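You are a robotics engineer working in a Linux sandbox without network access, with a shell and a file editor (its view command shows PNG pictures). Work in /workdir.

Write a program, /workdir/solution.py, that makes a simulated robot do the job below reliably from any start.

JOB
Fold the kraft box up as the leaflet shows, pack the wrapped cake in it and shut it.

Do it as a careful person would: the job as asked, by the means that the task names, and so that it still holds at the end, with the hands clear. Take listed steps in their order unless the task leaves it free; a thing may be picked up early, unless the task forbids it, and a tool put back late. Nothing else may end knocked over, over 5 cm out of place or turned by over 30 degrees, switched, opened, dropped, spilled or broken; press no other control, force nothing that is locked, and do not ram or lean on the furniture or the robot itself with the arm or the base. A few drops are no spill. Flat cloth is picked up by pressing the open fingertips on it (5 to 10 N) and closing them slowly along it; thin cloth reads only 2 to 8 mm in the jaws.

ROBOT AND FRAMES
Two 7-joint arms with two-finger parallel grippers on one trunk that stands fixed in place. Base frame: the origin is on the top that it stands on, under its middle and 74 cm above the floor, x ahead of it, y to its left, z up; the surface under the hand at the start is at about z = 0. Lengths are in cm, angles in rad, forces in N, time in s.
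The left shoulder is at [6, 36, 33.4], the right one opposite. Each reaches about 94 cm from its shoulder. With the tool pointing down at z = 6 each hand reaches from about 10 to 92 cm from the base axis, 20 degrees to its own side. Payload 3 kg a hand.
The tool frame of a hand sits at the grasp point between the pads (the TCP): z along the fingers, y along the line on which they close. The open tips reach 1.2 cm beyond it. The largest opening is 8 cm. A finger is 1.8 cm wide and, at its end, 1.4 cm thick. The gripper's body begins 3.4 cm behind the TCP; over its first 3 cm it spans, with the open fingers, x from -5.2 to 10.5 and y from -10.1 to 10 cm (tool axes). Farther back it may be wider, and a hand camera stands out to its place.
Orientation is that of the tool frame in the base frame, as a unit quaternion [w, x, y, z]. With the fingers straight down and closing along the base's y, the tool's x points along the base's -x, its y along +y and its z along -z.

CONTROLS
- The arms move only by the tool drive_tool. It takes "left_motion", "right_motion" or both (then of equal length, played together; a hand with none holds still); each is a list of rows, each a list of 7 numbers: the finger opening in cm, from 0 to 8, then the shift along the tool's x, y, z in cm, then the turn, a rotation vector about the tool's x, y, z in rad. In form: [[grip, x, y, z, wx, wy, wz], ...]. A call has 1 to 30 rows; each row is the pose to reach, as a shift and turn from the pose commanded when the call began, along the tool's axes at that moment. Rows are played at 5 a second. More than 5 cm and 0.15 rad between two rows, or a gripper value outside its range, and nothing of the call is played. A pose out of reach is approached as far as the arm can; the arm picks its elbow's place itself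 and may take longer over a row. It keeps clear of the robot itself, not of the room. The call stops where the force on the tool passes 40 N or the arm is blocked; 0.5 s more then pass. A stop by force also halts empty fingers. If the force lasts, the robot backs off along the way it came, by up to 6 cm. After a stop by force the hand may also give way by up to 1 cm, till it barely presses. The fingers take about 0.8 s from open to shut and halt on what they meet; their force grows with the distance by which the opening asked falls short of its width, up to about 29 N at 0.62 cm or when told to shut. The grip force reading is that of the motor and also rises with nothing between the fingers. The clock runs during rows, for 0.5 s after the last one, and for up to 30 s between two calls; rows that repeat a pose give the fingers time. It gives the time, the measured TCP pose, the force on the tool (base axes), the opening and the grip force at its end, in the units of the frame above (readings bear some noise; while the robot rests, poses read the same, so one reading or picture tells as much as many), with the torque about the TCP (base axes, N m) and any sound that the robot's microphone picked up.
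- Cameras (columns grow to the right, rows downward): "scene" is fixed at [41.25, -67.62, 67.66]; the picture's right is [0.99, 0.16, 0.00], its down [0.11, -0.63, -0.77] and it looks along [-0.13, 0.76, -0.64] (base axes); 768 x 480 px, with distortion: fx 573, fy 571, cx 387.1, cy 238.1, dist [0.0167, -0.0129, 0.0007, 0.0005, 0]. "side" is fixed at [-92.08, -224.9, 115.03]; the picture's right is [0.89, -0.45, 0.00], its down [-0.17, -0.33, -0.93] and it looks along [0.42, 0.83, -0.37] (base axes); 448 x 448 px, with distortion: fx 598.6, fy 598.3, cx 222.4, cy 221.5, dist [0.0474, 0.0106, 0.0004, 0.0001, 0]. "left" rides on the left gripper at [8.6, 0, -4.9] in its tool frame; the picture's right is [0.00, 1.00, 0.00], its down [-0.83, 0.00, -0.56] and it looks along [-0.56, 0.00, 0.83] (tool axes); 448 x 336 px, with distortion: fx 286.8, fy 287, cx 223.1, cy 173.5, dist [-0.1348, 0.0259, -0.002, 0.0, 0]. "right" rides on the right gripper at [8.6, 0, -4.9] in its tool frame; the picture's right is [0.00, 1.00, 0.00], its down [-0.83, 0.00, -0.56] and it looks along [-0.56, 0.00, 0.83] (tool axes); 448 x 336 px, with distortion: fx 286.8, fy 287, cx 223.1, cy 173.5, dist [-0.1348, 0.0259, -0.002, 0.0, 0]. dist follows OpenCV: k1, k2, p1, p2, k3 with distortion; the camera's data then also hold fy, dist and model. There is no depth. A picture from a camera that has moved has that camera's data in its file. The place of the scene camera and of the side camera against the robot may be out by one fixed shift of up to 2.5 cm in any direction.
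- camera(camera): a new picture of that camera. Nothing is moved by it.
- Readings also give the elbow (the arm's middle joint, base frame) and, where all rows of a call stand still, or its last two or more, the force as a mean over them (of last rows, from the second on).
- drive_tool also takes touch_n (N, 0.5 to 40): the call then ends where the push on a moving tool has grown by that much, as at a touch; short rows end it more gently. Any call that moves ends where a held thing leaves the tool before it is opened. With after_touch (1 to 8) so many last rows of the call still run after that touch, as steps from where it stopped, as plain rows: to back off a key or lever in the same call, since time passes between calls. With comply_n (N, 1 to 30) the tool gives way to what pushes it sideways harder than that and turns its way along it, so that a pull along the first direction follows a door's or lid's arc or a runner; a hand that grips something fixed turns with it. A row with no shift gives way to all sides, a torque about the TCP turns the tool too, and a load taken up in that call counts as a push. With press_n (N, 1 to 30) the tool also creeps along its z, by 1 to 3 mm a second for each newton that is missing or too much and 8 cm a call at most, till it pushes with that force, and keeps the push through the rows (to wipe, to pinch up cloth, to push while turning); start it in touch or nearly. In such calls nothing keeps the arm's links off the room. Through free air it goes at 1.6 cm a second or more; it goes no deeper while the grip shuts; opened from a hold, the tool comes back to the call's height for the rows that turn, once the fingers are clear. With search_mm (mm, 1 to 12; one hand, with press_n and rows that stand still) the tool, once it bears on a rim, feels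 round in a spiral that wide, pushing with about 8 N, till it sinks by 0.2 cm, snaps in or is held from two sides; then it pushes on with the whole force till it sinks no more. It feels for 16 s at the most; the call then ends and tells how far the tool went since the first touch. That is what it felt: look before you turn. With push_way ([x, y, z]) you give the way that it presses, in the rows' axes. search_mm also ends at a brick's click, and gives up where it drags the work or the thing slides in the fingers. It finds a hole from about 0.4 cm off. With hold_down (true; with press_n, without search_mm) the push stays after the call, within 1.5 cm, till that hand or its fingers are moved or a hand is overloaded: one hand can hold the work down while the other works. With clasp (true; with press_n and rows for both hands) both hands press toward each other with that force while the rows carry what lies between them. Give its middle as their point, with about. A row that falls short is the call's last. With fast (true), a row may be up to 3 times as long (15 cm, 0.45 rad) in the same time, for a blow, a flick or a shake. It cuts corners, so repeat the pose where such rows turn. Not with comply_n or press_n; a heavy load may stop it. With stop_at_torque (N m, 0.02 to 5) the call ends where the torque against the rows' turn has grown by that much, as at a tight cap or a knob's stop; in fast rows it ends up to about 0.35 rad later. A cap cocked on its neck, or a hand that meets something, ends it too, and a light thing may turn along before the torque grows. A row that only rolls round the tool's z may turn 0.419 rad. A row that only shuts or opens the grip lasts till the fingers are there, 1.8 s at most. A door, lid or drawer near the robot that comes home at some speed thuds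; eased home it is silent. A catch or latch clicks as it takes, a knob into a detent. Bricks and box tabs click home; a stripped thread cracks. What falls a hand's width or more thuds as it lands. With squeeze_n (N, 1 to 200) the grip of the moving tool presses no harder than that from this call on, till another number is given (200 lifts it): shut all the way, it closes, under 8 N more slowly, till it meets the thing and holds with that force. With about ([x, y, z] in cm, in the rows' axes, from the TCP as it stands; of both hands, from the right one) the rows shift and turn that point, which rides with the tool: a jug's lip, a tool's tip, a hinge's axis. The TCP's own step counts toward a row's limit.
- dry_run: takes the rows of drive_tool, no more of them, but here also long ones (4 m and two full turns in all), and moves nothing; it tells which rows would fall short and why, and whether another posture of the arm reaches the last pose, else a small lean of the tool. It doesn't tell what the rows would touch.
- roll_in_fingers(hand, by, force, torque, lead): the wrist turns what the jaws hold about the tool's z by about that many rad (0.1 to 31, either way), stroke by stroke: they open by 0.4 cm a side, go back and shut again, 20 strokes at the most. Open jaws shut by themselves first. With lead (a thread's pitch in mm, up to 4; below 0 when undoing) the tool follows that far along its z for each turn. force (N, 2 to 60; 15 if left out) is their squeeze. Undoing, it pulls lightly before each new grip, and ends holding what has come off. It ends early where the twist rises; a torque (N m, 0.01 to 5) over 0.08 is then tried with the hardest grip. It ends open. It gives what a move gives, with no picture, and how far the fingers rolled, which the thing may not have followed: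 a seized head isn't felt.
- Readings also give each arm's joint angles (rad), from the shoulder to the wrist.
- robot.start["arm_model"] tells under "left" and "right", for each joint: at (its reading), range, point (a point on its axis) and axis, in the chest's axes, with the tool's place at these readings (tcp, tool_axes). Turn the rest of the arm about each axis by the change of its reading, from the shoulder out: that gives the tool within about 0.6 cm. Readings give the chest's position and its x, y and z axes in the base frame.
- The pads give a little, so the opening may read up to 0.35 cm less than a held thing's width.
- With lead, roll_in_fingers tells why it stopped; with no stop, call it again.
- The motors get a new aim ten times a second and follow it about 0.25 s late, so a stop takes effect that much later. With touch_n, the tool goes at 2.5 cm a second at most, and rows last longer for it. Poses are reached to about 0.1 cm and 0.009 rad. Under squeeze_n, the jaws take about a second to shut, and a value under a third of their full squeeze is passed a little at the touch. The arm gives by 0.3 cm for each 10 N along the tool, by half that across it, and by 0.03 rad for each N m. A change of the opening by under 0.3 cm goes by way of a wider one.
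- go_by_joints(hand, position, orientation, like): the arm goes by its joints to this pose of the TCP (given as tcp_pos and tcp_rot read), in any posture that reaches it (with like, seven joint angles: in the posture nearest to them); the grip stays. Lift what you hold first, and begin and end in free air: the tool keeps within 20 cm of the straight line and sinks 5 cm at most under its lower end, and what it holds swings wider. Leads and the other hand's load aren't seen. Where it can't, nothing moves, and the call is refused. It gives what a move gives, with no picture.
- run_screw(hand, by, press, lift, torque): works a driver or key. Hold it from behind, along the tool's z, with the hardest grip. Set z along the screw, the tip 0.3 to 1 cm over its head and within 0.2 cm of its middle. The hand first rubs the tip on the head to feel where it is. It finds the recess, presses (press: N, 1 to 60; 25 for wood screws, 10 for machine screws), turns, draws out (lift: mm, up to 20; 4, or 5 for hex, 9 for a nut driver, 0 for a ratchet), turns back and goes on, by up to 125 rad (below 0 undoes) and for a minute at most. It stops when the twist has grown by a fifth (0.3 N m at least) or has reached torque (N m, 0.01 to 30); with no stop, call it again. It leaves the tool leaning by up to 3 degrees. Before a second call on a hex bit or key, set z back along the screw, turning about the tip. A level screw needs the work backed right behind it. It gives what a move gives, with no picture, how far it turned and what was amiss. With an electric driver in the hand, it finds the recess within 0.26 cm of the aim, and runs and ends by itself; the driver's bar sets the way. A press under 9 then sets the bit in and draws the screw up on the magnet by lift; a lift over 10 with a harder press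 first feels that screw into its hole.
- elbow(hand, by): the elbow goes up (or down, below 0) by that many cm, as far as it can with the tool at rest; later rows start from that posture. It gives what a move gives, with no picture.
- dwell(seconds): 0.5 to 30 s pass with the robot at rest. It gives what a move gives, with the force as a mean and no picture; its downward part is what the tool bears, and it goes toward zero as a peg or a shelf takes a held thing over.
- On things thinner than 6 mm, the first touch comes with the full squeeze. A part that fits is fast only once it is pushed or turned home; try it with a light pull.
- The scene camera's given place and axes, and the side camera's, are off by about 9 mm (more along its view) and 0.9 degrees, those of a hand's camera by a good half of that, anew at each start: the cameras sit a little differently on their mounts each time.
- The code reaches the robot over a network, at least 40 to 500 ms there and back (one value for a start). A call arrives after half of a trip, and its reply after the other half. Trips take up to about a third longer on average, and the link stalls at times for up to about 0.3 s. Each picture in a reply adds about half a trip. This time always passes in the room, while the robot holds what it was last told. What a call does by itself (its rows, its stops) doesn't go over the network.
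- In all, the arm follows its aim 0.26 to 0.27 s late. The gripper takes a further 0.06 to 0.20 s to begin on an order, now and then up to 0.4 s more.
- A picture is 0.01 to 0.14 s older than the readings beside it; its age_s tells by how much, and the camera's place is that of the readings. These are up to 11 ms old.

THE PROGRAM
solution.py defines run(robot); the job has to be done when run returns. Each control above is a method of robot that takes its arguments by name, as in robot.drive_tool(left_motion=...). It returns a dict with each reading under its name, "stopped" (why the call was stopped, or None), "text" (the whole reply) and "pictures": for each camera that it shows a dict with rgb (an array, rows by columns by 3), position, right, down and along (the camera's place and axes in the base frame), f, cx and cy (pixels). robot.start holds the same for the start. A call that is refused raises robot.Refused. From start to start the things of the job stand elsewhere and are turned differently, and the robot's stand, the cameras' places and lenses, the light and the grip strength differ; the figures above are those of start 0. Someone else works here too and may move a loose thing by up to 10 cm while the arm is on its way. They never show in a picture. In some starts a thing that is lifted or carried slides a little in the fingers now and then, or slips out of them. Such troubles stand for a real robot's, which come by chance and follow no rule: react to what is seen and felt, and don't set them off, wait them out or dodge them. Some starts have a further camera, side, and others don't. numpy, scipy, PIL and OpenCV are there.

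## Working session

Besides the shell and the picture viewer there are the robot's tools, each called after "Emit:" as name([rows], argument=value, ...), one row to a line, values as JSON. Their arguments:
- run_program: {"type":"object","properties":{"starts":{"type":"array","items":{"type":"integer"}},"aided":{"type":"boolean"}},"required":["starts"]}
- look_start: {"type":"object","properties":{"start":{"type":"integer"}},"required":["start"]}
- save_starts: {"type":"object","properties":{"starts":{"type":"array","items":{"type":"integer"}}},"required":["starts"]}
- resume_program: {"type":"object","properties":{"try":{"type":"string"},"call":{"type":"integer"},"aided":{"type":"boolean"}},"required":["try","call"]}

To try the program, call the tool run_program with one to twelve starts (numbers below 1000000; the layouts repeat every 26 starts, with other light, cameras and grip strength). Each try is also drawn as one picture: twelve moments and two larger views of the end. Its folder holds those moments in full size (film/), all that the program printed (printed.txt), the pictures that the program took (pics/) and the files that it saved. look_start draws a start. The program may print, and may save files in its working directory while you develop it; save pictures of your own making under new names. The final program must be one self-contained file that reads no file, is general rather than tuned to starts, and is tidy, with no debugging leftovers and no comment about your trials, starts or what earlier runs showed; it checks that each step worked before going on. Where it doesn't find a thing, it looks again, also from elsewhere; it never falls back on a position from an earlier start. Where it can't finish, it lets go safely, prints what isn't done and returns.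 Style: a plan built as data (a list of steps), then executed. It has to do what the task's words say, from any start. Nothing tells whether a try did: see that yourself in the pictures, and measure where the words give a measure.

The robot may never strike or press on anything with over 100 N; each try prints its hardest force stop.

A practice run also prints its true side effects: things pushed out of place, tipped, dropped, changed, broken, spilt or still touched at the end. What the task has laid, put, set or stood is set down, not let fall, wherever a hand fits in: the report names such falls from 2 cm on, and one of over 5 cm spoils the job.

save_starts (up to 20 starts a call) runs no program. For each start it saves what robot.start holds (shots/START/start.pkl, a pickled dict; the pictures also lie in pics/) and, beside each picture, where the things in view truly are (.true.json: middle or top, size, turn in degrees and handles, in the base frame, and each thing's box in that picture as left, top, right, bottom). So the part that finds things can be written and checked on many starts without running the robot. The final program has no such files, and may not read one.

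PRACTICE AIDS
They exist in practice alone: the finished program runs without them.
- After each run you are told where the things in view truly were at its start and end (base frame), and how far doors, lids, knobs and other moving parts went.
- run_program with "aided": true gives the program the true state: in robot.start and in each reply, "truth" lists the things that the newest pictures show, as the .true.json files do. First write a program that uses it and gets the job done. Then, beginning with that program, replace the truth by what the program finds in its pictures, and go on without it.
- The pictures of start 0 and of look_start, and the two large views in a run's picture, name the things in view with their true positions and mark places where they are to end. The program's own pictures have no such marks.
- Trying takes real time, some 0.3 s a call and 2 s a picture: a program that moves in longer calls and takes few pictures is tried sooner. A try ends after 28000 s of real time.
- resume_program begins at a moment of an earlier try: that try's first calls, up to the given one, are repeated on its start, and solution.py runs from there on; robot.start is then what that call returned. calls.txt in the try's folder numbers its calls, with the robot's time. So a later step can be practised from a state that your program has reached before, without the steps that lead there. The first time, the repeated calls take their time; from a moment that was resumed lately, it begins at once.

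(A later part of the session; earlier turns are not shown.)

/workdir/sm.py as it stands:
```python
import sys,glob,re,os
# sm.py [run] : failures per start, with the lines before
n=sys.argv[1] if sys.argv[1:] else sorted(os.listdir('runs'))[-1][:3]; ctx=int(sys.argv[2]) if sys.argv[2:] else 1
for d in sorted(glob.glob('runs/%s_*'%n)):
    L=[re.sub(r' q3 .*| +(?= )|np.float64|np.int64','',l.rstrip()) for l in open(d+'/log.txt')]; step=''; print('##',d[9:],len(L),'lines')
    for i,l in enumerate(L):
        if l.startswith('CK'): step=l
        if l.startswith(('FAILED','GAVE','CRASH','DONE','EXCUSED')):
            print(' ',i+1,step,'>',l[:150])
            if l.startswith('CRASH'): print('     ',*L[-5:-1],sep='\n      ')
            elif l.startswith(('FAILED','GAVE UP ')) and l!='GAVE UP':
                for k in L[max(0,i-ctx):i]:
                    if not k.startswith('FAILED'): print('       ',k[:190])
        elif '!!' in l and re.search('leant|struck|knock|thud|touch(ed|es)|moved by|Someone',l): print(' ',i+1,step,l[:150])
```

```bash
cd /workdir; python3 sm.py 070 1 | sed -E 's/CK ([0-9]+) ([a-z_]+) \{[^>]*\}/CK \1 \2/' | cut -c1-230; grep -c . c_a.txt c_b.txt; grep -B0 -A2 "NONE" c_a.txt c_b.txt | cut -c1-250
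```

```text
## start100 441 lines
  57 CK 56 lift_flap > FAILED the fold has not taken
         fits find 4.52/0.82 4.53/0.72 *4.67/0.76 sd 0.29 err [ 0.07 -0.22 0.45] F-30
  439 CK 560 shut_lid > DONE
## start101 486 lines
  484 CK 569 shut_lid > DONE
## start103 482 lines
  48 CK 60 lift_flap > FAILED a hand was stopped on its way
         ?? arms 17.3 30/23 | l body 16.7 #28 at [-11. 28. 60.] q [-0.44 -0.89 0. 2.75 0. 1.28 -0.43] | r body 1.2 #2 at [12. 24. 13.] q [ 1.2 0.52 0.24 2.32 0.26 0.1 -2.4 ]
  74 CK 82 lift_flap > FAILED the robot refuses the way for an arm
         refused go_by_joints it found no way there; nothing moved
  480 CK 586 shut_lid > DONE
## start78 512 lines
  388 CK 434 lower_cake > FAILED a hand was stopped on its way
         ?? arms 16.3 19/30 | l body 1.4 #10 at [ 14. -25. 11.] q [ 1.26 0.62 0.05 2.11 -0.09 0.1 -3.12] | r body 16.8 #28 at [-12. -28. 60.] q [-0.43 -0.89 -0. 2.75 -0. 1.28 -0.43]
  414 CK 462 lower_cake > FAILED a hand was stopped on its way
         ?? arms 16.5 19/30 | l body 1.5 #10 at [ 14. -24. 11.] q [ 1.25 0.62 0.06 2.11 -0.1 0.09 -3.11] | r body 16.8 #28 at [-12. -28. 60.] q [-0.43 -0.89 -0. 2.75 0. 1.28 -0.43]
  437 CK 479 lower_cake > FAILED a hand was stopped on its way
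         ?? arms 16.3 19/30 | l body 1.4 #10 at [ 14. -25. 11.] q [ 1.26 0.62 0.05 2.11 -0.09 0.09 -3.11] | r body 16.9 #28 at [-11. -28. 60.] q [-0.43 -0.88 -0. 2.74 0. 1.28 -0.44]
  460 CK 495 lower_cake > FAILED a hand was stopped on its way
         ?? arms 15.9 19/30 | l body 1.4 #10 at [ 14. -25. 12.] q [ 1.28 0.6 0.03 2.12 -0.08 0.1 -3.12] | r body 16.8 #28 at [-12. -28. 60.] q [-0.43 -0.89 -0. 2.75 0. 1.28 -0.43]
  484 CK 512 lower_cake > FAILED a hand was stopped on its way
         ?? arms 16.5 19/30 | l body 1.5 #10 at [ 14. -25. 11.] q [ 1.26 0.62 0.05 2.11 -0.09 0.09 -3.11] | r body 16.8 #28 at [-12. -28. 60.] q [-0.43 -0.89 0. 2.75 -0. 1.28 -0.43]
  510 CK 531 lower_cake > FAILED a hand was stopped on its way
         ?? arms 16.3 19/30 | l body 1.4 #10 at [ 14. -25. 12.] q [ 1.25 0.62 0.06 2.11 -0.11 0.1 -3.1 ] | r body 16.8 #28 at [-12. -28. 60.] q [-0.43 -0.89 -0. 2.75 0. 1.28 -0.43]
  511 CK 531 lower_cake > GAVE UP
## start80 546 lines
  66 CK 53 lift_flap > FAILED a hand was stopped on its way
         ?? arms 6.0 12/15 | l body 17.2 #22 at [29. -4. 30.] q [ 0.75 0.38 0.17 2.38 0.61 0.56 -2.34] | r body 2.7 #22 at [ 16. -21. 23.] q [ 0.82 0.29 0.42 2.89 -2.27 0.8 -0.1 ]
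  107 CK 115 lift_flap > FAILED a hand was stopped on its way
         ?? arms -0.8 25/23 | l body 0.4 #11 at [ 11. -24. 10.] q [ 0.79 0.77 0.75 2.12 -1.57 1.14 -0.58] | r body 15.4 #22 at [26. -6. 31.] q [ 0.58 0.14 0.16 2.62 0.06 0.55 -2.89]
  544 CK 642 shut_lid > DONE
## start85 579 lines
  55 CK 56 lift_flap > FAILED a hand was stopped on its way
         ?? arms 9.6 21/22 | l body 2.4 #22 at [14. -1. 16.] q [ 1.77 0.71 -0.54 2.26 -0.68 -0.15 1.31] | r body 22.1 #24 at [ 36. -15. 38.] q [ 0.34 0.37 0.09 2.45 0.1 0.74 -2.96]
  286 CK 344 turn_ear > FAILED the ear is not between the fingers
        378 feel r [12.4 -6.2 5.7] F [ 1. -1. 2.] g=5.04 | B=88 F=67 lfe=80 lw=-7 L=-84 rbe=75 rfe=-44 rw=-4 T=64 box [ 0.2 -1.6 0.5] t0 t=833
  577 CK 679 shut_lid > DONE
## start88 144 lines
  63 CK 56 lift_flap > FAILED the fold has not taken
         fits find 4.67/0.80 4.59/0.59 *5.12/0.69 4.67/0.80 4.33/0.41 5.08/0.69 sd 0.37 err [ 0.01 -0.08 0.08] F-29
  77 CK 111 lift_flap > FAILED a hand was stopped on its way
         ?? arms 11.2 19/30 | l body 0.8 #19 at [ 13. -16. 33.] q [ 1.51 0.42 -0.12 2.28 -0.23 0.35 1.03] | r body 16.7 #28 at [-12. -28. 60.] q [-0.44 -0.89 0. 2.75 0. 1.28 -0.43]
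  93 CK 122 lift_flap > FAILED there is no place with room for it
         fits find *5.49/0.93 sd 0.20 err [ 0.05 -0.06 -0.29]
  122 CK 144 lift_flap > FAILED a hand was stopped on its way
         ?? arms 15.6 15/0 | l body 0.6 #11 at [ 18. -31. 16.] q [ 1.3 0.81 -0.05 1.84 -0.18 -0.21 -2.94] | r body 16.8 #28 at [-12. -28. 60.] q [-0.43 -0.89 -0. 2.75 0. 1.28 -0.44]
  132 CK 189 lift_flap > FAILED a hand was stopped on its way
         ?? arms 15.6 15/0 | l body 0.6 #11 at [ 18. -32. 16.] q [ 1.33 0.82 -0.09 1.84 -0.18 -0.21 -2.92] | r body 16.8 #28 at [-12. -28. 60.] q [-0.43 -0.89 -0. 2.75 0. 1.28 -0.44]
  142 CK 198 lift_flap > FAILED a hand was stopped on its way
         ?? arms 15.7 15/0 | l body 0.7 #11 at [ 18. -31. 16.] q [ 1.31 0.82 -0.07 1.84 -0.19 -0.22 -2.92] | r body 16.8 #28 at [-12. -28. 60.] q [-0.43 -0.89 -0. 2.75 0. 1.28 -0.44]
  143 CK 198 lift_flap > GAVE UP
## start89 517 lines
  471 CK 568 shut_lid > FAILED there is no clear way for an arm
         room here 0.8
  479 CK 584 shut_lid > FAILED there is no clear way for an arm
         cake 0.11 [-2.47 9.66 73.24]
  488 CK 589 shut_lid > FAILED there is no clear way for an arm
         room here 1.0
  497 CK 593 shut_lid > FAILED there is no clear way for an arm
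         room here 1.1
  506 CK 597 shut_lid > FAILED there is no clear way for an arm
         room here 1.1
  515 CK 601 shut_lid > FAILED there is no clear way for an arm
         room here 1.1
  516 CK 601 shut_lid > GAVE UP
## start90 445 lines
  443 CK 549 shut_lid > DONE
## start92 544 lines
  251 CK 287 turn_ear > FAILED there is no clear way for an arm
        341 go l [-4.4 20.4 12.6] F [-1. -0. -0.] g=0.16 | B=74 F=89 lbe=79 lw=-8 L=-71 rbe=81 rw=-19 T=65 box [-0. 1.5 0.3] t0 t=718
  542 CK 685 shut_lid > DONE
## start94 278 lines
  42 CK 52 lift_flap > FAILED a hand was stopped on its way
         ?? arms 15.6 30/19 | l body 16.7 #28 at [-11. 28. 60.] q [-0.44 -0.89 0. 2.75 0. 1.28 -0.44] | r body 1.4 #10 at [12. 24. 14.] q [ 1.46 0.53 -0.14 2.24 -0.14 -0.06 0.29]
  62 CK 73 lift_flap > FAILED a hand was stopped on its way
         ?? arms 16.2 30/19 | l body 16.7 #28 at [-11. 28. 60.] q [-0.44 -0.89 0. 2.75 0. 1.28 -0.44] | r body 1.3 #10 at [13. 24. 13.] q [ 1.44 0.57 -0.12 2.22 -0.15 -0.08 0.28]
  130 CK 148 lift_flap > FAILED a hand was stopped on its way
         ?? arms 9.9 15/12 | l body 11.2 #19 at [29. 24. 21.] q [ 0.3 0.4 0.43 2.64 2.35 0.49 -0.03] | r body 11.2 #21 at [ 25. -19. 22.] q [ 0.74 0.34 0. 2.82 -0. -0.02 -0.91]
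  207 CK 264 raise_walls > FAILED the flap is not between the fingers
        297 go r [ 3.1 -8.1 12.2] F [-0. 0. 0.] g=0.00 | B=5 F=90 lfe=-8 lw=-5 L=12 rfe=-8 T=68 box [-0. -3.4 -2.7] t5 t=586
  239 CK 302 raise_walls > FAILED a hand was stopped on its way
         ?? arms 18.2 2/12 | l body 11.4 #15 at [29. 33. 19.] q [-0.18 0.04 0.29 2.75 0.47 0.88 -0.58] | r body 2.3 #22 at [ 8. -6. 21.] q [ 0.94 0.46 0.27 2.72 0.09 -0.39 -0.3 ]
  276 CK 349 raise_walls > FAILED a hand was stopped on its way
         ?? arms 14.6 2/15 | l body 13.1 #15 at [30. 38. 16.] q [-0.24 0.16 0.27 2.67 0.3 0.92 -0.72] | r body 1.6 #22 at [ 9. -7. 19.] q [ 1.15 0.48 0.02 2.73 0. -0.45 -3.18]
  277 CK 349 raise_walls > GAVE UP
## start95 546 lines
  41 CK 54 lift_flap > FAILED a hand was stopped on its way
         ?? arms 14.9 19/30 | l body -0.3 #22 at [ -0. -10. 24.] q [1.3 0.55 0.26 2.3 0.37 0.11 0.47] | r body 16.9 #28 at [-12. -28. 60.] q [-0.42 -0.89 -0.01 2.75 -0. 1.28 -0.43]
  417 CK 501 lower_cake > FAILED the cake is not between the fingers
         ?? arms 15.1 30/19 | l body 16.7 #28 at [-12. 28. 60.] q [-0.43 -0.89 -0. 2.75 0. 1.28 -0.44] | r body 3.4 #19 at [19. 16. 33.] q [ 1.29 0.46 0.04 2.21 0.01 0.31 -0.12]
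  544 CK 653 shut_lid > DONE
c_a.txt:195
c_b.txt:207
c_b.txt:lift_flap NONE 49 
c_b.txt-      -0.9 [  -4.   16. -118.] right ('tuck', 1, 1, (-30, 40, -1, 3.5), False) {'hold q4': -0.9, 'hold body10': -0.6}
c_b.txt-      -1.0 [   2.   30. -118.] left ('tuck', 1, -1, (55, 25, -1, 0), False) {'arms': -7.9} least 0.3 card 3.9
c_b.txt:lift_flap NONE 677 
c_b.txt-      -1.0 [ -4.  18. -98.] left ('front', 1, -1, (30, 40, -1, 0), False) {'arms': -2.0, 'work q1': -1.0}
c_b.txt-      -1.1 [ -4.  16. -98.] left ('front', 1, -1, (30, 40, -1, -3.5), False) {'arms': -1.8, 'work body10': -1.1, 'hold body22': -0.7} least 0.3 card 4.6
--
c_b.txt:roll_side NONE 368 
c_b.txt-      1.9 [ 20. -20. -98.] left ((1, 25, 1), -1, -1) {'work q6': 1.9, 'card/body': 2.3, 'work q1': 2.9, 'work swing': 2.9}
c_b.txt-      1.9 [ 20. -20. -98.] left ((1, 25, -1), -1, -1) {'work q6': 1.9, 'card/body': 2.3, 'work q1': 2.9, 'work swing': 2.9} least 0.3 card 1.3
c_b.txt:roll_side NONE 2023 
c_b.txt-      1.9 [ 20. -20. -98.] left ((1, 25, 1), -1, -1) {'work q6': 1.9, 'card/body': 2.0, 'work q1': 2.9, 'work swing': 2.9}
c_b.txt-      1.9 [ 20. -20. -98.] left ((1, 25, -1), -1, -1) {'work q6': 1.9, 'card/body': 2.0, 'work q1': 2.9, 'work swing': 2.9} least 0.3 card 1.3
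--
c_b.txt:fold_wing NONE 3133 
c_b.txt-      -1.3 [ 12.   4. -48.] right ((0, 0, -1), 1, -1) {'work things': -1.3, 'work swing': -0.8}
c_b.txt-      -2.2 [  18.  -22. -118.] left ((0, 0, 1), -1, -1) {'work swing': -2.2, 'work things': -1.9, 'work q7': -1.1} least 0.3 card 1.3
c_b.txt:fold_wing NONE 3744 
c_b.txt-      -2.1 [ 34. -20.   2.] right ((0, 0, 1), -1, -1) {'work swing': -2.1, 'work q4': -1.9, 'arms': -1.9}
c_b.txt-      -2.1 [ 34. -20.   2.] right ((0, 0, -1), -1, -1) {'work swing': -2.1, 'work q4': -1.9, 'arms': -1.9} least 0.3 card 1.3
```

```bash
cd /workdir && for s in 78 80 85 88 94 95 103; do echo "## $s"; grep -B2 "^   ??" runs/070_start$s/log.txt | grep '!!' | cut -c1-220 | sort | uniq -c | sort -rn | head -8; done; cat lg.sh; cat q33.py
```

```text
## 78
      1    !! stopped in row 2 (left hand): the held thing left the tool; the commanded pose is now the measured one
      1    !! left hand out of reach, approached as far as the arm can: row 4 (row 4: the arm would meet the robot's body; short by 1.5 cm and 0.0 rad)
      1    !! left hand out of reach, approached as far as the arm can: row 4 (row 4: the arm would meet the robot's body; short by 1.2 cm and 0.0 rad)
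      1    !! left hand out of reach, approached as far as the arm can: row 4 (row 4: the arm would meet the robot's body; short by 1.1 cm and 0.0 rad)
      1    !! left hand out of reach, approached as far as the arm can: row 4 (row 4: the arm would meet the robot's body; short by 1.0 cm and 0.0 rad)
      1    !! left hand out of reach, approached as far as the arm can: row 4 (row 4: the arm would meet the robot's body; short by 0.8 cm and 0.0 rad)
      1    !! left hand out of reach, approached as far as the arm can: row 4 (row 4: the arm would meet the robot's body; short by 0.7 cm and 0.0 rad)
## 80
      1    !! stopped in row 13 (left hand): the force on the tool passed its limit at 40 N (the readings are from after the stop); the commanded pose is now the measured one
      1    !! right hand out of reach, approached as far as the arm can: row 5 (row 5: the arm would meet the robot's body; short by 3.1 cm and 0.0 rad)
      1    !! left hand out of reach, approached as far as the arm can: row 5 (row 5: the arm would meet the robot's body; short by 2.5 cm and 0.0 rad)
      1    !! left hand out of reach, approached as far as the arm can: row 5 (row 5: the arm would meet the robot's body; short by 1.9 cm and 0.0 rad)
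      1    !! left hand out of reach, approached as far as the arm can: row 3 (row 3: the arm would meet the robot's body; short by 0.4 cm and 0.0 rad)
      1    !! left hand out of reach, approached as far as the arm can: row 3 (row 3: the arm would meet the robot's body; short by 0.3 cm and 0.0 rad)
      1    !! left hand out of reach, approached as far as the arm can: row 1 (row 1: the arm would meet the robot's body; short by 2.0 cm and 0.0 rad)
      1    !! left hand out of reach, approached as far as the arm can: row 1 (row 1: the arm would meet the robot's body; short by 0.4 cm and 0.0 rad)
## 85
      2    !! stopped in row 2 (left hand): the held thing left the tool; the commanded pose is now the measured one
      1    !! stopped in row 7 (left hand): the force on the tool passed its limit at 40 N (the readings are from after the stop); the commanded pose is now the measured one
      1    !! stopped in row 6 (left hand): the force on the tool passed its limit at 40 N (the readings are from after the stop); the commanded pose is now the measured one
      1    !! stopped in row 2 (right hand): the held thing left the tool; the commanded pose is now the measured one
## 88
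      2    !! left hand out of reach, approached as far as the arm can: row 3 (row 3: the arm would meet the robot's body; short by 1.0 cm and 0.0 rad)
      1    !! left hand out of reach, approached as far as the arm can: row 4 (row 4: the arm would meet the robot's body; short by 0.4 cm and 0.0 rad)
      1    !! left hand out of reach, approached as far as the arm can: row 3 (row 3: the arm would meet the robot's body; short by 0.9 cm and 0.0 rad)
## 94
      1    !! stopped in row 7 (right hand): the force on the tool passed its limit at 44 N (the readings are from after the stop); the commanded pose is now the measured one
      1    !! stopped in row 7 (left hand): the held thing left the tool; the commanded pose is now the measured one
      1    !! stopped in row 3 (right hand): the force on the tool passed its limit at 40 N (the readings are from after the stop); the commanded pose is now the measured one
      1    !! stopped in row 1 (right hand): the force on the tool passed its limit at 40 N (the readings are from after the stop); the commanded pose is now the measured one
      1    !! right hand out of reach, approached as far as the arm can: row 3 (row 3: the arm would meet the robot's body; short by 0.4 cm and 0.0 rad)
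      1    !! right hand out of reach, approached as far as the arm can: row 1 (row 1: the arm would meet the robot's body; short by 2.0 cm and 0.0 rad)
## 95
      1    !! stopped in row 4 (right hand): the held thing left the tool; the commanded pose is now the measured one
      1    !! left hand out of reach, approached as far as the arm can: row 2 (row 2: the arm would meet the robot's body; short by 0.9 cm and 0.0 rad)
      1    !! heard: click, click
## 103
      1    !! right hand out of reach, approached as far as the arm can: row 2 (row 2: the arm would meet the robot's body; short by 2.4 cm and 0.0 rad)
      1    !! heard: click, click
#!/bin/bash
# lg.sh run:start range
sed -n "$2p" runs/${1/:/_start}/log.txt | grep -v "   travel " | sed 's/np.float64//g; s/np.int64//g; s/  */ /g; s/\([0-9]\)\.\([] ]\)/\1\2/g; s/ t=[0-9]*//; s/ t0 / /; s/hand out of reach, approached as far as the arm can//' | python3 -c "
import sys,re
last={}
for l in sys.stdin:
    l=l.rstrip()
    if '|' in l and ' q3 ' in l:
        a,b=l.split('|',1); bx=b[b.index('box'):] if 'box' in b else b[b.index('q3'):]
        d=dict(re.findall(r'(\w+)=(-?\d+)',b)); ch=' '.join(k+'='+v for k,v in d.items() if abs(int(v)-int(last.get(k,0)))>2)
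        for k,v in d.items():
            if abs(int(v)-int(last.get(k,0)))>2: last[k]=v
        l=a+'| '+ch+' '+(bx if '$3' else re.sub(' ?q3.*','',bx))
    print(l[:230])
"
from vb import *
import pickle
M=pickle.load(open(glob.glob('runs/%s*/motions.pkl'%sys.argv[1].replace(':','_start'))[0],'rb'))
for n,Q,m,o in M:
    if int(sys.argv[2])<=n<=int(sys.argv[3]):
        for k,rows in m.items():
            h=k[:-7]; print(n,h,o,len(rows),np.round(rows[-1],2),*[(forward(h,np.array([q[h]]))[0][0].round(2),np.round(q[h],2)) for q in Q])
```

```bash
cd /workdir && ./lg.sh 070:100 25,75 | cut -c1-200; ./lg.sh 070:88 28,95 | cut -c1-200
```

```text
 map_room leaflet 0.67
room [-46 -66] [ 85 108] [-46 31] {'leaflet': [-35.0, 26.8, 94.4], 'tray': [15.8, 58.2, 29.9], 'cake': [15.8, 58.2, 29.9], 0: [11.5, 95.5, 0.0]}
CK 56 lift_flap {}
== left ('front', -1, 1, (30, 40, -1, 0), True) spare 1.5 [(('left', (-12, 0, 270)), array([ 23., 8., 100]))]
 tray 0.65 [16.5 57.9 29.9]
 cake 0.90 [ 0.05 -0.12 -0.23]
 fits glance *12.79/0.76 sd 0.14 err [ 0.02 -0.08 -0.3 ]
 ?? arms 28.5 19/30 | l body -1.0 #22 at [ 3 7 23] q [ 1.77 0.27 -0.33 2.83 0.3 0.33 -1.82] | r body 16.7 #28 at [-11 -28 60] q [-0.44 -0.89 0.01 2.75 0 1.28 -0.44]
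 fits find *5.02/0.85 sd 0.25 err [-0.06 -0.13 0.43]
 room here 2.1
 fits glance *15.46/0.44 sd 0.57 err [-0.1 -0.17 -0.18]
 fits find *5.31/0.93 sd 0.16 err [-0.04 -0.02 0.07]
 83 enter r [-6 5.2 8.7] F [-0 0 1] g=4.00 |  box [-0 -0 -0.2]
 ?? arms 35.7 30/21 | l body 16.8 #28 at [-12 28 60] q [-0.43 -0.89 -0 2.75 -0 1.28 -0.43] | r body 2.8 #18 at [ 9 -8 19] q [ 0.49 0.47 0.67 2.66 -2.38 0.77 -0.43]
 86 press r [-6 5.1 1.7] F [-1 -0 10] g=4.00 |  box [ 0 -0.1 0.2]
 fits glance *2.91/0.90 sd 0.65 err [-0.14 -0.3 -0.32]
 89 enter l [ -5.7 -17.1 6.4] F [1 0 0] g=0.00 |  box [-0.1 -0.3 -0.3]
 90 feel l [ -6 -14.1 0.8] F [-1 -2 -1] g=0.00 | F=6 box [-0.1 -0.3 -0.3]
 91 go l [-6 -6.5 4.5] F [-0 -2 1] g=0.00 | F=97 box [-0.2 -0.6 -0.3]
 92 wait l [-6 -6.5 4.5] F [-1 -2 2] g=0.00 |  box [-0.2 -0.6 0.2]
 93 go l [ -6.1 -14.5 9.4] F [ 0 -0 0] g=0.00 | F=54 box [-0.2 -0.6 0.2]
 94 go r [-6.1 5.3 9.3] F [-0 -1 0] g=4.00 |  box [-0.2 -0.6 0.2]
 fits find 4.52/0.82 4.53/0.72 *4.67/0.76 sd 0.29 err [ 0.07 -0.22 0.45] F-30
FAILED the fold has not taken
 fits find 3.25/0.72 3.12/0.71 *3.57/0.91 3.53/0.91 sd 0.29 err [ 0.1 -0.11 0.49]
CK 99 lift_flap {'front': 52}
== right ('tuck', -1, 1, (0, 25, 1, 0), False) spare 1.1 [(('right', ('front', -1, 30, 1)), array([ 17., -21., 207]))]
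 tray 0.60 [16.1 58.2 30.1]
 cake 0.86 [ 0.36 0.25 -0.46]
 fits glance *4.34/0.92 sd 0.60 err [ 0.11 -0.14 0.45]
108 take1 r [-5.4 -9.8 5.6] F [1 0 5] g=0.15 | F=68 box [0 0.7 0.4] t7
113 take3 r [-5.5 -6.1 6.7] F [0 0 1] g=0.21 | F=90 box [ 0.1 -0.1 -0.4]
 mend 6.7 bow 1.1 [-0.4 0.1 0.42 0.04 -0.3 -0.2 0.16]
 mend 8.4 bow 1.6 [ 0.51 -0.02 -0.54 -0.05 0.43 0.22 -0.22]
 mend 2.9 bow 0.2 [-0.22 -0.01 0.23 0.01 -0.12 -0.06 0.07]
127 slid r [-5.7 -6 6.7] F [-3 1 6] g=0.21 |  box [ 0.4 -0.2 -0.7]
 fits find 4.61/0.70 *4.62/0.71 sd 0.27 err [-0.33 0.03 -0.07]
room [ -52 -103] [ 85 106] [-52 26] {'leaflet': [-41.6, -6.6, 88.1], 'tray': [0.2, 20.0, 64.5], 'cake': [0.2, 20.0, 64.5], 0: [0.0, 55.5, 0.0]}
CK 56 lift_flap {}
== right ('front', 0.5, 1, (0, 10, 1, 0), True) spare 1.0 [(('left', (0, 0, 0)), array([ 22., -19., 87]))]
 tray 0.71 [ 0 20.6 62.3]
 cake 0.91 [ 0.08 0.06 -0.13]
 fits glance *15.41/0.68 sd 0.55 err [-0.01 -0.02 -0.58]
 fits find *5.30/0.92 sd 0.20 err [ 0.11 -0.06 0.22]
 ?? arms 15.9 23/30 | l body 2.6 #22 at [ 4 -11 25] q [ 1.23 0.55 0.24 2.28 0.35 0.39 -0.51] | r body 16.8 #28 at [-12 -28 60] q [-0.43 -0.89 0 2.75 -0 1.28 -0.43]
 fits find *5.74/0.94 sd 0.18 err [ 0.09 -0.1 -0.56]
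 room here 0.7
 fits glance *14.04/0.52 sd 0.60 err [ 0.31 -0.35 -0.11]
 fits find *5.52/0.94 sd 0.18 err [-0.02 0.08 -0.59]
 93 enter l [3 4.6 8.5] F [-1 0 -0] g=4.01 |  box [-0 0.1 -0.2]
 ?? arms 15.2 19/30 | l body 0.6 #22 at [ 6 -6 21] q [ 1.56 0.56 -0.18 2.28 -0.28 0.28 1.62] | r body 16.8 #28 at [-12 -28 60] q [-0.43 -0.89 0 2.75 -0 1.28 -0.43]
 96 press l [3 4.4 1.6] F [ 4 -1 10] g=4.00 |  box [-0 0.1 -0.2]
 fits glance *3.03/0.78 sd 0.64 err [ 0.16 -0.04 0.18]
 99 enter r [ 2.9 -17.2 6.3] F [ 0 -1 0] g=0.01 |  box [ 0.2 -0 0.2]
100 feel r [ 2.9 -14.3 0.8] F [ 1 -0 -0] g=0.01 | F=6 box [ 0.2 -0 -0.2]
101 go r [ 2.9 -6.5 4.5] F [-1 -2 -1] g=0.01 | F=102 box [ 0.2 -0.1 -0.2]
102 wait r [ 2.9 -6.6 4.5] F [-1 -1 0] g=0.01 |  box [ 0.2 -0.1 -0.2]
103 go r [ 2.8 -14.9 9.1] F [-1 -1 0] g=0.01 | F=57 box [ 0.2 -0.1 -0.2]
104 go l [3 4.5 9 ] F [0 0 1] g=3.98 |  box [ 0.2 -0.1 -0.2]
 fits find 4.67/0.80 4.59/0.59 *5.12/0.69 4.67/0.80 4.33/0.41 5.08/0.69 sd 0.37 err [ 0.01 -0.08 0.08] F-29
FAILED the fold has not taken
 fits find *5.52/0.86 5.48/0.87 sd 0.20 err [0.16 0.15 0.42] F-39
CK 111 lift_flap {'front': 18}
== right ('front', 0, 1, (-30, 10, 1, 0), True) spare 0.3 []
 tray 0.79 [-0.4 20.2 61.4]
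 cake 0.92 [-0.2 0.11 -0.08]
 room here 0.3
 !! left : row 4 (row 4: the arm would meet the robot's body; short by 0.4 cm and 0.0 rad)
 ?? arms 11.2 19/30 | l body 0.8 #19 at [ 13 -16 33] q [ 1.51 0.42 -0.12 2.28 -0.23 0.35 1.03] | r body 16.7 #28 at [-12 -28 60] q [-0.44 -0.89 0 2.75 0 1.28 -0.43]
FAILED a hand was stopped on its way
 fits find *8.79/0.84 8.76/0.84 sd 0.19 err [ 0.07 0.13 -0.28] F-33
CK 122 lift_flap {'front': 24}
== right ('front', 0, 1, (0, 10, 1, 0), True) spare 0.5 [(('left', (0, 0, 0)), array([ 21., -17., 86]))]
 tray 0.78 [-0.4 20.1 64.2]
 cake 0.92 [-0.18 0.09 -0.14]
 fits glance *14.79/0.23 sd 0.72 err [-0.01 0.07 0.09] F-33
 fits find 4.31/0.72 *4.31/0.72 sd 0.27 err [ 0.07 -0.07 0.38] F-33
 ?? arms 15.8 23/30 | l body 2.7 #22 at [ 14 -16 25] q [ 1.11 0.65 0.17 2.05 0.26 0.57 -0.62] | r body 16.7 #28 at [-12 -28 60] q [-0.44 -0.89 0 2.75 0 1.28 -0.43]
 fits find *5.49/0.93 sd 0.20 err [ 0.05 -0.06 -0.29]
FAILED there is no place with room for it
 fits find *8.22/0.81 sd 0.28 err [ 0.06 -0.05 0.02]
```

```bash
cd /workdir && ./lg.sh 070:94 27,278 | grep -v "tray 0\|cake 0\|fits glance" | cut -c1-210 | head -150
```

```text
CK 52 lift_flap {}
== left ('tuck', -1, -1, (55, 25, 1, -3.5), False) spare 0.7 [(('right', (0, 19, 90)), array([ 7., 20., -78]))]
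 ?? arms 20.9 30/23 | l body 16.7 #28 at [-11 28 60] q [-0.44 -0.89 0 2.75 0 1.28 -0.44] | r body 7.4 #22 at [20 14 22] q [ 1.01 0.7 0.15 2.04 0.29 0.22 -2.52]
 fits find *4.44/0.95 sd 0.21 err [ 0.11 -0.06 0.41]
 room here 0.3
 !! right : row 3 (row 3: the arm would meet the robot's body; short by 0.4 cm and 0.0 rad)
 ?? arms 15.6 30/19 | l body 16.7 #28 at [-11 28 60] q [-0.44 -0.89 0 2.75 0 1.28 -0.44] | r body 1.4 #10 at [12 24 14] q [ 1.46 0.53 -0.14 2.24 -0.14 -0.06 0.29]
FAILED a hand was stopped on its way
 fits find *4.91/0.95 4.87/0.95 sd 0.19 err [ 0.06 -0.02 0.41]
CK 73 lift_flap {}
== left ('tuck', -0.5, -1, (55, 25, 1, -3.5), False) spare 0.8 [(('right', (0, 19, 90)), array([ 6., 21., -75]))]
 ?? arms 16.6 30/23 | l body 16.7 #28 at [-11 28 60] q [-0.44 -0.89 0 2.75 0 1.28 -0.44] | r body 3.3 #22 at [15 17 22] q [ 1.12 0.74 0.16 1.96 0.18 0.23 -2.35]
 fits find *4.40/0.93 sd 0.21 err [ 0.13 -0.13 0.47]
 room here 0.6
 92 enter r [ 1.2 14.1 8.6] F [1 1 0] g=4.02 |  box [0 0 0.4]
 !! right : row 1 (row 1: the arm would meet the robot's body; short by 2.0 cm and 0.0 rad)
 ?? arms 16.2 30/19 | l body 16.7 #28 at [-11 28 60] q [-0.44 -0.89 0 2.75 0 1.28 -0.44] | r body 1.3 #10 at [13 24 13] q [ 1.44 0.57 -0.12 2.22 -0.15 -0.08 0.28]
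FAILED a hand was stopped on its way
 fits find *4.55/0.95 4.51/0.95 sd 0.21 err [-0.09 -0.06 0.23]
CK 97 lift_flap {}
== left ('tuck', 0, -1, (55, 25, 1, -3.5), False) spare 0.8 [(('left', (12, 0, 90)), array([ 6., 23., -75]))]
 fits find *4.82/0.95 sd 0.18 err [-0.1 -0.1 0.19]
 ?? arms 30.7 19/30 | l body 1.8 #22 at [ 0 12 24] q [ 1.49 0.21 -0.02 2.95 0.18 0.25 -1.58] | r body 16.8 #28 at [-12 -28 60] q [-0.43 -0.89 -0 2.75 0 1.28 -0.43]
 fits find *4.17/0.89 sd 0.22 err [-0.07 -0.14 0.34]
 room here 0.7
122 enter r [ 3.1 14.3 8.7] F [ 0 0 -0] g=4.05 |  box [ 0 -0 0.1]
 ?? arms 19.4 30/19 | l body 16.7 #28 at [-12 28 60] q [-0.44 -0.89 0 2.75 0 1.28 -0.44] | r body 1.0 #22 at [10 8 16] q [ 1.45 0.72 -0.14 2.16 -0.15 -0.17 0.31]
125 press r [ 3.4 14.2 1.7] F [ 3 -2 12] g=4.05 |  box [ 0 -0 -0.1]
128 enter l [ 0.2 33.5 8.2] F [ 0 -1 -1] g=0.00 |  box [-0 0.1 0.2]
135 settle l [-0 33.5 1.3] F [-0 -0 0] g=0.00 |  box [-0 0.1 -0 ]
 catch -1.13 z 1.30 push -0.5 fz 0.7
 catch -0.84 z 1.24 push 2.8 fz 2.0
 catch -0.66 z 1.26 push 11.1 fz -0.1
138 catch l [-0.1 32.4 1.3] F [-2 11 -0] g=0.00 |  box [-0 0.4 -0 ]
139 go l [-0.1 30.9 5.5] F [-2 9 5] g=0.00 | T=39 box [-0 0.4 -0 ]
140 go l [ 0 34.4 2 ] F [ 0 1 -1] g=0.00 | T=14 box [-0 0.4 -0 ]
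141 go l [-0 25.2 4.5] F [-0 2 -0] g=0.00 | T=105 box [-0 0.4 -0 ]
142 wait l [-0 25.2 4.5] F [-0 1 0] g=0.00 |  box [-0 0.4 -0 ]
143 go l [-0.2 33.4 9.4] F [-0 -0 -0] g=0.00 | T=59 box [-0 0.4 -0 ]
144 go r [ 3.2 14.4 8.5] F [0 0 1] g=4.05 |  box [-0 0.4 -0 ]
 fits find *3.97/0.84 3.61/0.68 3.62/0.68 sd 0.24 err [ 0.21 -0.08 0.49]
CK 148 lift_flap {'tuck': 59}
== right ('front', 1, 1, (0, 40, -1, 0), False) spare 2.2 [(('left', ('tuck', 1, 25, -1)), array([24., 2., 4]))]
157 take1 l [ 4.3 27.8 4.6] F [-0 0 2] g=0.22 | T=62 box [-0.2 -0.1 -0 ]
162 take3 l [ 4.3 27.2 4.8] F [ 1 -0 1] g=0.17 | T=68 box [-0.3 0.1 -0.3]
 mend 2.2 bow 0.1 [-0.42 -0.01 0.39 0.01 -0.11 -0.01 0.08]
167 slid l [ 4.4 27.2 4.8] F [-0 0 3] g=0.17 |  box [-0.2 -0.1 -0.1]
 fits find *4.93/0.95 sd 0.21 err [ 0.02 -0.08 0.48]
 room here 2.1
 fits find *5.32/0.96 sd 0.16 err [-0.05 0.13 0.21]
181 enter l [6 5.1 8.8] F [1 0 1] g=3.95 | T=59 box [-0 0.1 0.2]
 ?? arms 43.8 25/23 | l body 11.3 #19 at [29 23 21] q [ 0.3 0.4 0.43 2.64 2.35 0.48 -0.02] | r body 17.0 #28 at [-12 -28 60] q [-0.42 -0.89 -0.01 2.75 -0.01 1.28 -0.43]
184 press l [6.1 5.2 1.7] F [-1 1 20] g=3.95 |  box [-0 0.1 0.2]
187 enter r [ 5.9 -14.9 8.2] F [-0 0 -0] g=0.00 |  box [ 0 -0.1 0.5]
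194 settle r [ 6 -15 1.3] F [-0 0 -1] g=0.00 |  box [-0.1 -0.1 0.1]
 !! stopped in row 3 (right hand): the force on the tool passed its limit at 40 N (the readings are from after the stop); the commanded pose is now the measured one
 ?? arms 9.9 15/12 | l body 11.2 #19 at [29 24 21] q [ 0.3 0.4 0.43 2.64 2.35 0.49 -0.03] | r body 11.2 #21 at [ 25 -19 22] q [ 0.74 0.34 0 2.82 -0 -0.02 -0.91]
FAILED a hand was stopped on its way
 fits find *5.24/0.94 5.20/0.93 sd 0.16 err [-0.01 0.16 0.34]
CK 201 lift_flap {'tuck': 59}
== right ('front', 1, 1, (-30, 40, -1, 0), False) spare 1.4 [(('left', ('tuck', 1, 25, -1)), array([20., 20., -6]))]
210 take1 l [ 4.1 27.9 4.6] F [-0 -3 8] g=0.19 |  box [-0.3 -0.1 -0.3]
215 take3 l [ 4.3 27.3 4.8] F [ 0 -0 -1] g=0.18 | T=68 box [-0.4 -0.1 -0.1]
 mend 5.2 bow 0.6 [-0.95 -0.04 0.88 0.02 -0.22 -0.06 0.17]
219 slid l [ 4.2 27.2 4.9] F [ 1 -1 -0] g=0.18 |  box [-0.4 0 -0.5]
 fits find *4.35/0.95 sd 0.23 err [-0 0.08 0.28]
 room here 1.5
 fits find *5.15/0.96 sd 0.18 err [-0.1 0.23 0.07]
234 enter l [6 5.2 8.7] F [1 0 0] g=3.99 | T=59 box [-0.1 0.2 0.1]
 ?? arms 52.3 28/24 | l body 5.5 #10 at [23 32 6] q [ 0.34 0.28 -0.09 2.85 1.19 0.72 0 ] | r body 16.7 #28 at [-12 -28 60] q [-0.43 -0.89 0 2.75 0 1.28 -0.44]
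237 press l [6 5.2 1.7] F [-3 -1 22] g=3.99 |  box [-0.1 0.2 0.1]
241 enter r [ 5.9 -14.8 8.2] F [-0 -1 -0] g=0.00 |  box [-0 -0 0.2]
249 settle r [ 6 -15 1.3] F [ 1 -0 0] g=0.00 |  box [-0 -0 0.2]
 catch -1.25 z 1.26 push -0.1 fz 0.0
 catch -0.88 z 1.25 push 0.2 fz 0.0
 catch -0.58 z 1.31 push -0.7 fz -0.4
 catch -0.55 z 1.23 push 8.8 fz 2.1
 catch -0.54 z 1.23 push 9.3 fz 2.6
 catch -0.46 z 1.24 push 13.1 fz 4.6
255 catch r [ 6 -14.1 1.2] F [ 1 -13 5] g=0.00 |  box [-0.1 -0.1 0.2]
256 go r [ 6 -12.4 5.8] F [ -0 -17 12] g=0.00 | F=40 box [-0.1 -0.2 0.2]
257 go r [ 6.1 -15.7 2.4] F [ 0 -0 -1] g=0.00 | F=14 box [-0.1 -0.2 0.2]
258 go r [ 6 -6.6 4.7] F [ 0 -3 1] g=0.00 | F=101 box [-0.1 -0.2 0.2]
259 wait r [ 6 -6.6 4.7] F [ 0 -2 0] g=0.00 |  box [-0.1 -0.2 0.2]
260 go r [ 5.8 -14.8 9.1] F [-1 0 0] g=0.00 | F=56 box [-0.1 -0.2 0.2]
261 go l [6.1 5.1 9.2] F [ 0 1 -1] g=3.99 |  box [-0.1 -0.2 0.3]
 fits find *4.97/0.95 4.63/0.76 4.57/0.76 sd 0.19 err [-0.08 0.17 0.49]
CK 264 raise_walls {'tuck': 60, 'front': 56}
== right ((1, 25, -1), 3.5, 1) spare 1.4 [(('left', ('tuck', 1, 25, -1)), array([ 23., 8., -16]))]
273 take1 l [ 4.3 28.1 4.8] F [-2 1 6] g=0.22 |  box [-0.3 -0.1 -0.2]
278 take3 l [ 4.2 27.1 4.8] F [-1 -2 5] g=0.15 | T=67 box [-0.6 0.2 -0.9]
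280 slid l [ 4.2 27.2 4.8] F [-1 2 4] g=0.15 |  box [-0.2 -0.1 -0.1]
280 slid l [ 4.2 27.2 4.8] F [-1 2 4] g=0.15 |  box [-0.2 -0.1 -0.1]
 fits find *4.07/0.94 sd 0.27 err [-0.03 -0.04 0.39]
 room here 1.5
285 enter r [ 3.4 -13.9 12.2] F [ 0 -1 1] g=0.00 |  box [-0 -0.2 0.5]
286 go r [ 3.4 -3.3 3.9] F [ 1 -4 5] g=0.00 | F=143 lfe=-3 rfe=-3 box [-0.1 -0.3 0.3]
287 bear r [ 3.4 -3 3.4] F [-0 1 11] g=0.00 | F=150 lfe=-17 rfe=-17 box [-0.1 -0.3 0.3]
288 go l [ 4.3 12.7 23.6] F [-1 1 2] g=0.12 | B=45 L=36 T=19 box [-0.2 -0.8 0.2]
289 wait r [ 3.4 -3.1 3.2] F [-0 -2 5] g=0.00 |  box [-0.2 -0.8 0.2]
290 go l [ 4.7 27.6 8 ] F [ 0 10 2] g=0.39 | lw=-3 L=7 T=66 box [-0.1 -0.5 1.3]
291 go l [ 4.5 25.9 7.1] F [ 0 10 2] g=0.73 | lfe=-21 L=1 rfe=-21 T=89 box [-0.1 -0.4 0.9]
 !! stopped in row 7 (left hand): the held thing left the tool; the commanded pose is now the measured one
 ?? arms 15.5 2/12 | l body 10.7 #15 at [28 33 18] q [-0.29 0.07 0.42 2.75 0.44 0.92 -0.62] | r body 3.8 #22 at [11 -4 21] q [ 0.7 0.51 0.42 2.7 0.25 -0.42 -0.52]
293 go l [ 4.3 15.3 9.8] F [1 0 0] g=0.00 | B=4 L=15 T=109 box [-0.1 -0.7 0.2]
294 wait r [ 3.4 -3.1 3.3] F [-0 -1 4] g=0.00 | lfe=-18 rfe=-18 box [-0.1 -0.7 0.2]
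295 go l [ 4.5 20.8 12.8] F [-1 0 -0] g=0.00 | T=68 box [-0.1 -0.7 0.2]
296 lift r [ 3.5 -3.2 5.7] F [ 0 -0 -0] g=0.00 | F=98 lfe=-8 L=12 rfe=-8 box [-0.1 -3.3 -2.8] t2
297 go r [ 3.1 -8.1 12.2] F [-0 0 0] g=0.00 | F=90 box [-0 -3.4 -2.7] t5
FAILED the flap is not between the fingers
 fits find 0.57/0.07 1.16/0.06 2.13/0.20 1.02/0.07 *3.98/0.86 3.78/0.77 3.60/0.65 3.53/0.61 sd 0.22 err [-0.02 0.25 0.59] rfe+8 F-16
CK 302 raise_walls {'tuck': 56, 'front': 73}
== right ((1, 25, -1), -3.5, 1) spare 1.0 [(('left', ('tuck', 1, 25, -1)), array([ 25., 7., -12]))]
 fits find *4.02/0.71 4.02/0.70 sd 0.29 err [0.03 0.13 0.29] T+8 L-6
317 take1 l [ 4.3 27.8 4.6] F [-0 1 -0] g=0.18 | L=6 T=56 box [ 0.2 -0.9 0.3] t6
320 take3 l [ 4.1 27.2 4.8] F [-1 1 0] g=0.15 | T=63 box [ 0.1 -0.6 0.1] t6
321 slid l [ 4.3 27.1 4.7] F [-0 0 -0] g=0.16 |  box [-0.2 -0.5 -0.6] t6
321 slid l [ 4.3 27.1 4.7] F [-0 0 -0] g=0.16 |  box [-0.2 -0.5 -0.6] t6
 fits find *7.24/0.78 7.24/0.78 sd 0.16 err [-0.04 0.14 0.04] B-7 F-7 lfe+8 rfe+8
 room here 0.9
 fits find *6.31/0.77 6.30/0.77 sd 0.23 err [0.1 0.65 0.03] B-9 F-8 rfe+8 lfe+8
332 enter r [ -3.5 -14.1 12.2] F [ 0 0 -1] g=0.00 |  box [0.1 0.6 0 ] t6
333 go r [-3.6 -3.4 3.6] F [-0 -9 4] g=0.00 | F=148 lfe=-13 rfe=-13 box [0.4 0.2 1.2]
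334 bear r [-3.6 -3.2 3.1] F [-1 -3 11] g=0.00 | F=154 lfe=-28 rfe=-28 box [0.4 0.3 1.2]
335 go l [ 3.9 11.6 23.4] F [-2 0 -3] g=0.16 | B=56 L=18 T=18 box [ 0.3 -0.8 0 ] t6
336 wait r [-3.5 -3 3.1] F [ 1 -0 10] g=0.00 | lfe=-36 rfe=-36 box [ 0.3 -0.7 1 ] t6
337 go l [ 4.2 26.5 7.8] F [ 3 10 3] g=0.16 | lfe=-32 L=22 rfe=-32 T=39 box [ 0.4 -0.3 1.2]
338 go l [ 4.6 25.1 7.2] F [ 5 21 7] g=0.27 | F=157 lfe=-38 L=18 rfe=-38 T=49 box [0.6 1 2.4]
 !! stopped in row 7 (right hand): the force on the tool passed its limit at 44 N (the readings are from after the stop); the commanded pose is now the measured one
 ?? arms 18.2 2/12 | l body 11.4 #15 at [29 33 19] q [-0.18 0.04 0.29 2.75 0.47 0.88 -0.58] | r body 2.3 #22 at [ 8 -6 21] q [ 0.94 0.46 0.27 2.72 0.09 -0.39 -0.3 ]
FAILED a hand was stopped on its way
 fits find 4.41/0.73 4.46/0.77 4.29/0.66 3.49/0.43 4.41/0.73 *4.46/0.78 4.27/0.65 3.48/0.47 sd 0.22 err [-0 0.2 -0.07] L-7
 fits find 8.15/0.79 *8.21/0.82 8.15/0.81 7.46/0.57 sd 0.15 err [-0.02 0.14 0.04] L-6
CK 349 raise_walls {'tuck': 59, 'front': 97, ('front ear', 1): -32, ('front ear', -1): -31}
== right ((1, 25, -1), 3.5, -1) spare 0.8 [(('left', ('tuck', 1, 25, -1)), array([ 20., 8., -22]))]
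 fits find *3.82/0.68 3.80/0.66 sd 0.35 err [-0.02 -0.05 -0.1 ]
366 take1 l [ 4.2 27.9 4.3] F [-1 0 0] g=0.20 | B=7 F=94 L=5 T=56 box [-0.1 -1.1 -0.1] t7
371 take3 l [ 4.3 27.2 4.8] F [-0 0 -0] g=0.15 | T=61 box [-0.2 -0.7 -0.2] t8
372 slid l [ 4.4 27.2 4.8] F [0 0 0] g=0.15 |  box [-0.6 -0.7 -0.9] t8
372 slid l [ 4.4 27.2 4.8] F [0 0 0] g=0.15 |  box [-0.6 -0.7 -0.9] t8
 fits find *3.68/0.78 3.68/0.78 sd 0.28 err [-0.04 0.67 0.6 ] L+7 B-13
 room here 0.8
 fits find *4.83/0.89 sd 0.21 err [-0.07 -0.2 0.04] L-6 F+7
382 enter r [ 3.5 -14 12.2] F [1 0 0] g=0.00 | lfe=-30 rfe=-31 box [-0.1 -0.2 0 ] t8
383 go r [ 3.6 -3.2 3.6] F [-0 -4 1] g=0.00 | B=3 F=151 box [-0.1 -0.2 0.3] t3
384 bear r [ 3.5 -3 2.7] F [ 1 1 12] g=0.00 | F=158 lfe=-45 rfe=-45 box [ 0 -0.2 0.3]
385 go l [ 4.2 12.1 23.8] F [ 1 -0 -3] g=0.15 | B=56 lfe=-55 L=16 rfe=-54 T=18 box [ 0.1 -1.4 0.7] t9
386 wait r [ 3.6 -3.1 2.8] F [ 0 -2 13] g=0.00 |  box [ 0.1 -1.4 -0.3] t9
387 go l [ 4.5 27 8.2] F [1 9 4] g=0.15 | lfe=-48 lw=15 L=25 rfe=-48 T=35 box [ 0.1 -1.1 0.8]
388 go l [ 4.6 25.9 7.6] F [-0 22 9] g=0.22 | lfe=-54 lw=3 L=21 rfe=-54 T=44 box [0 0.1 0.8]
```

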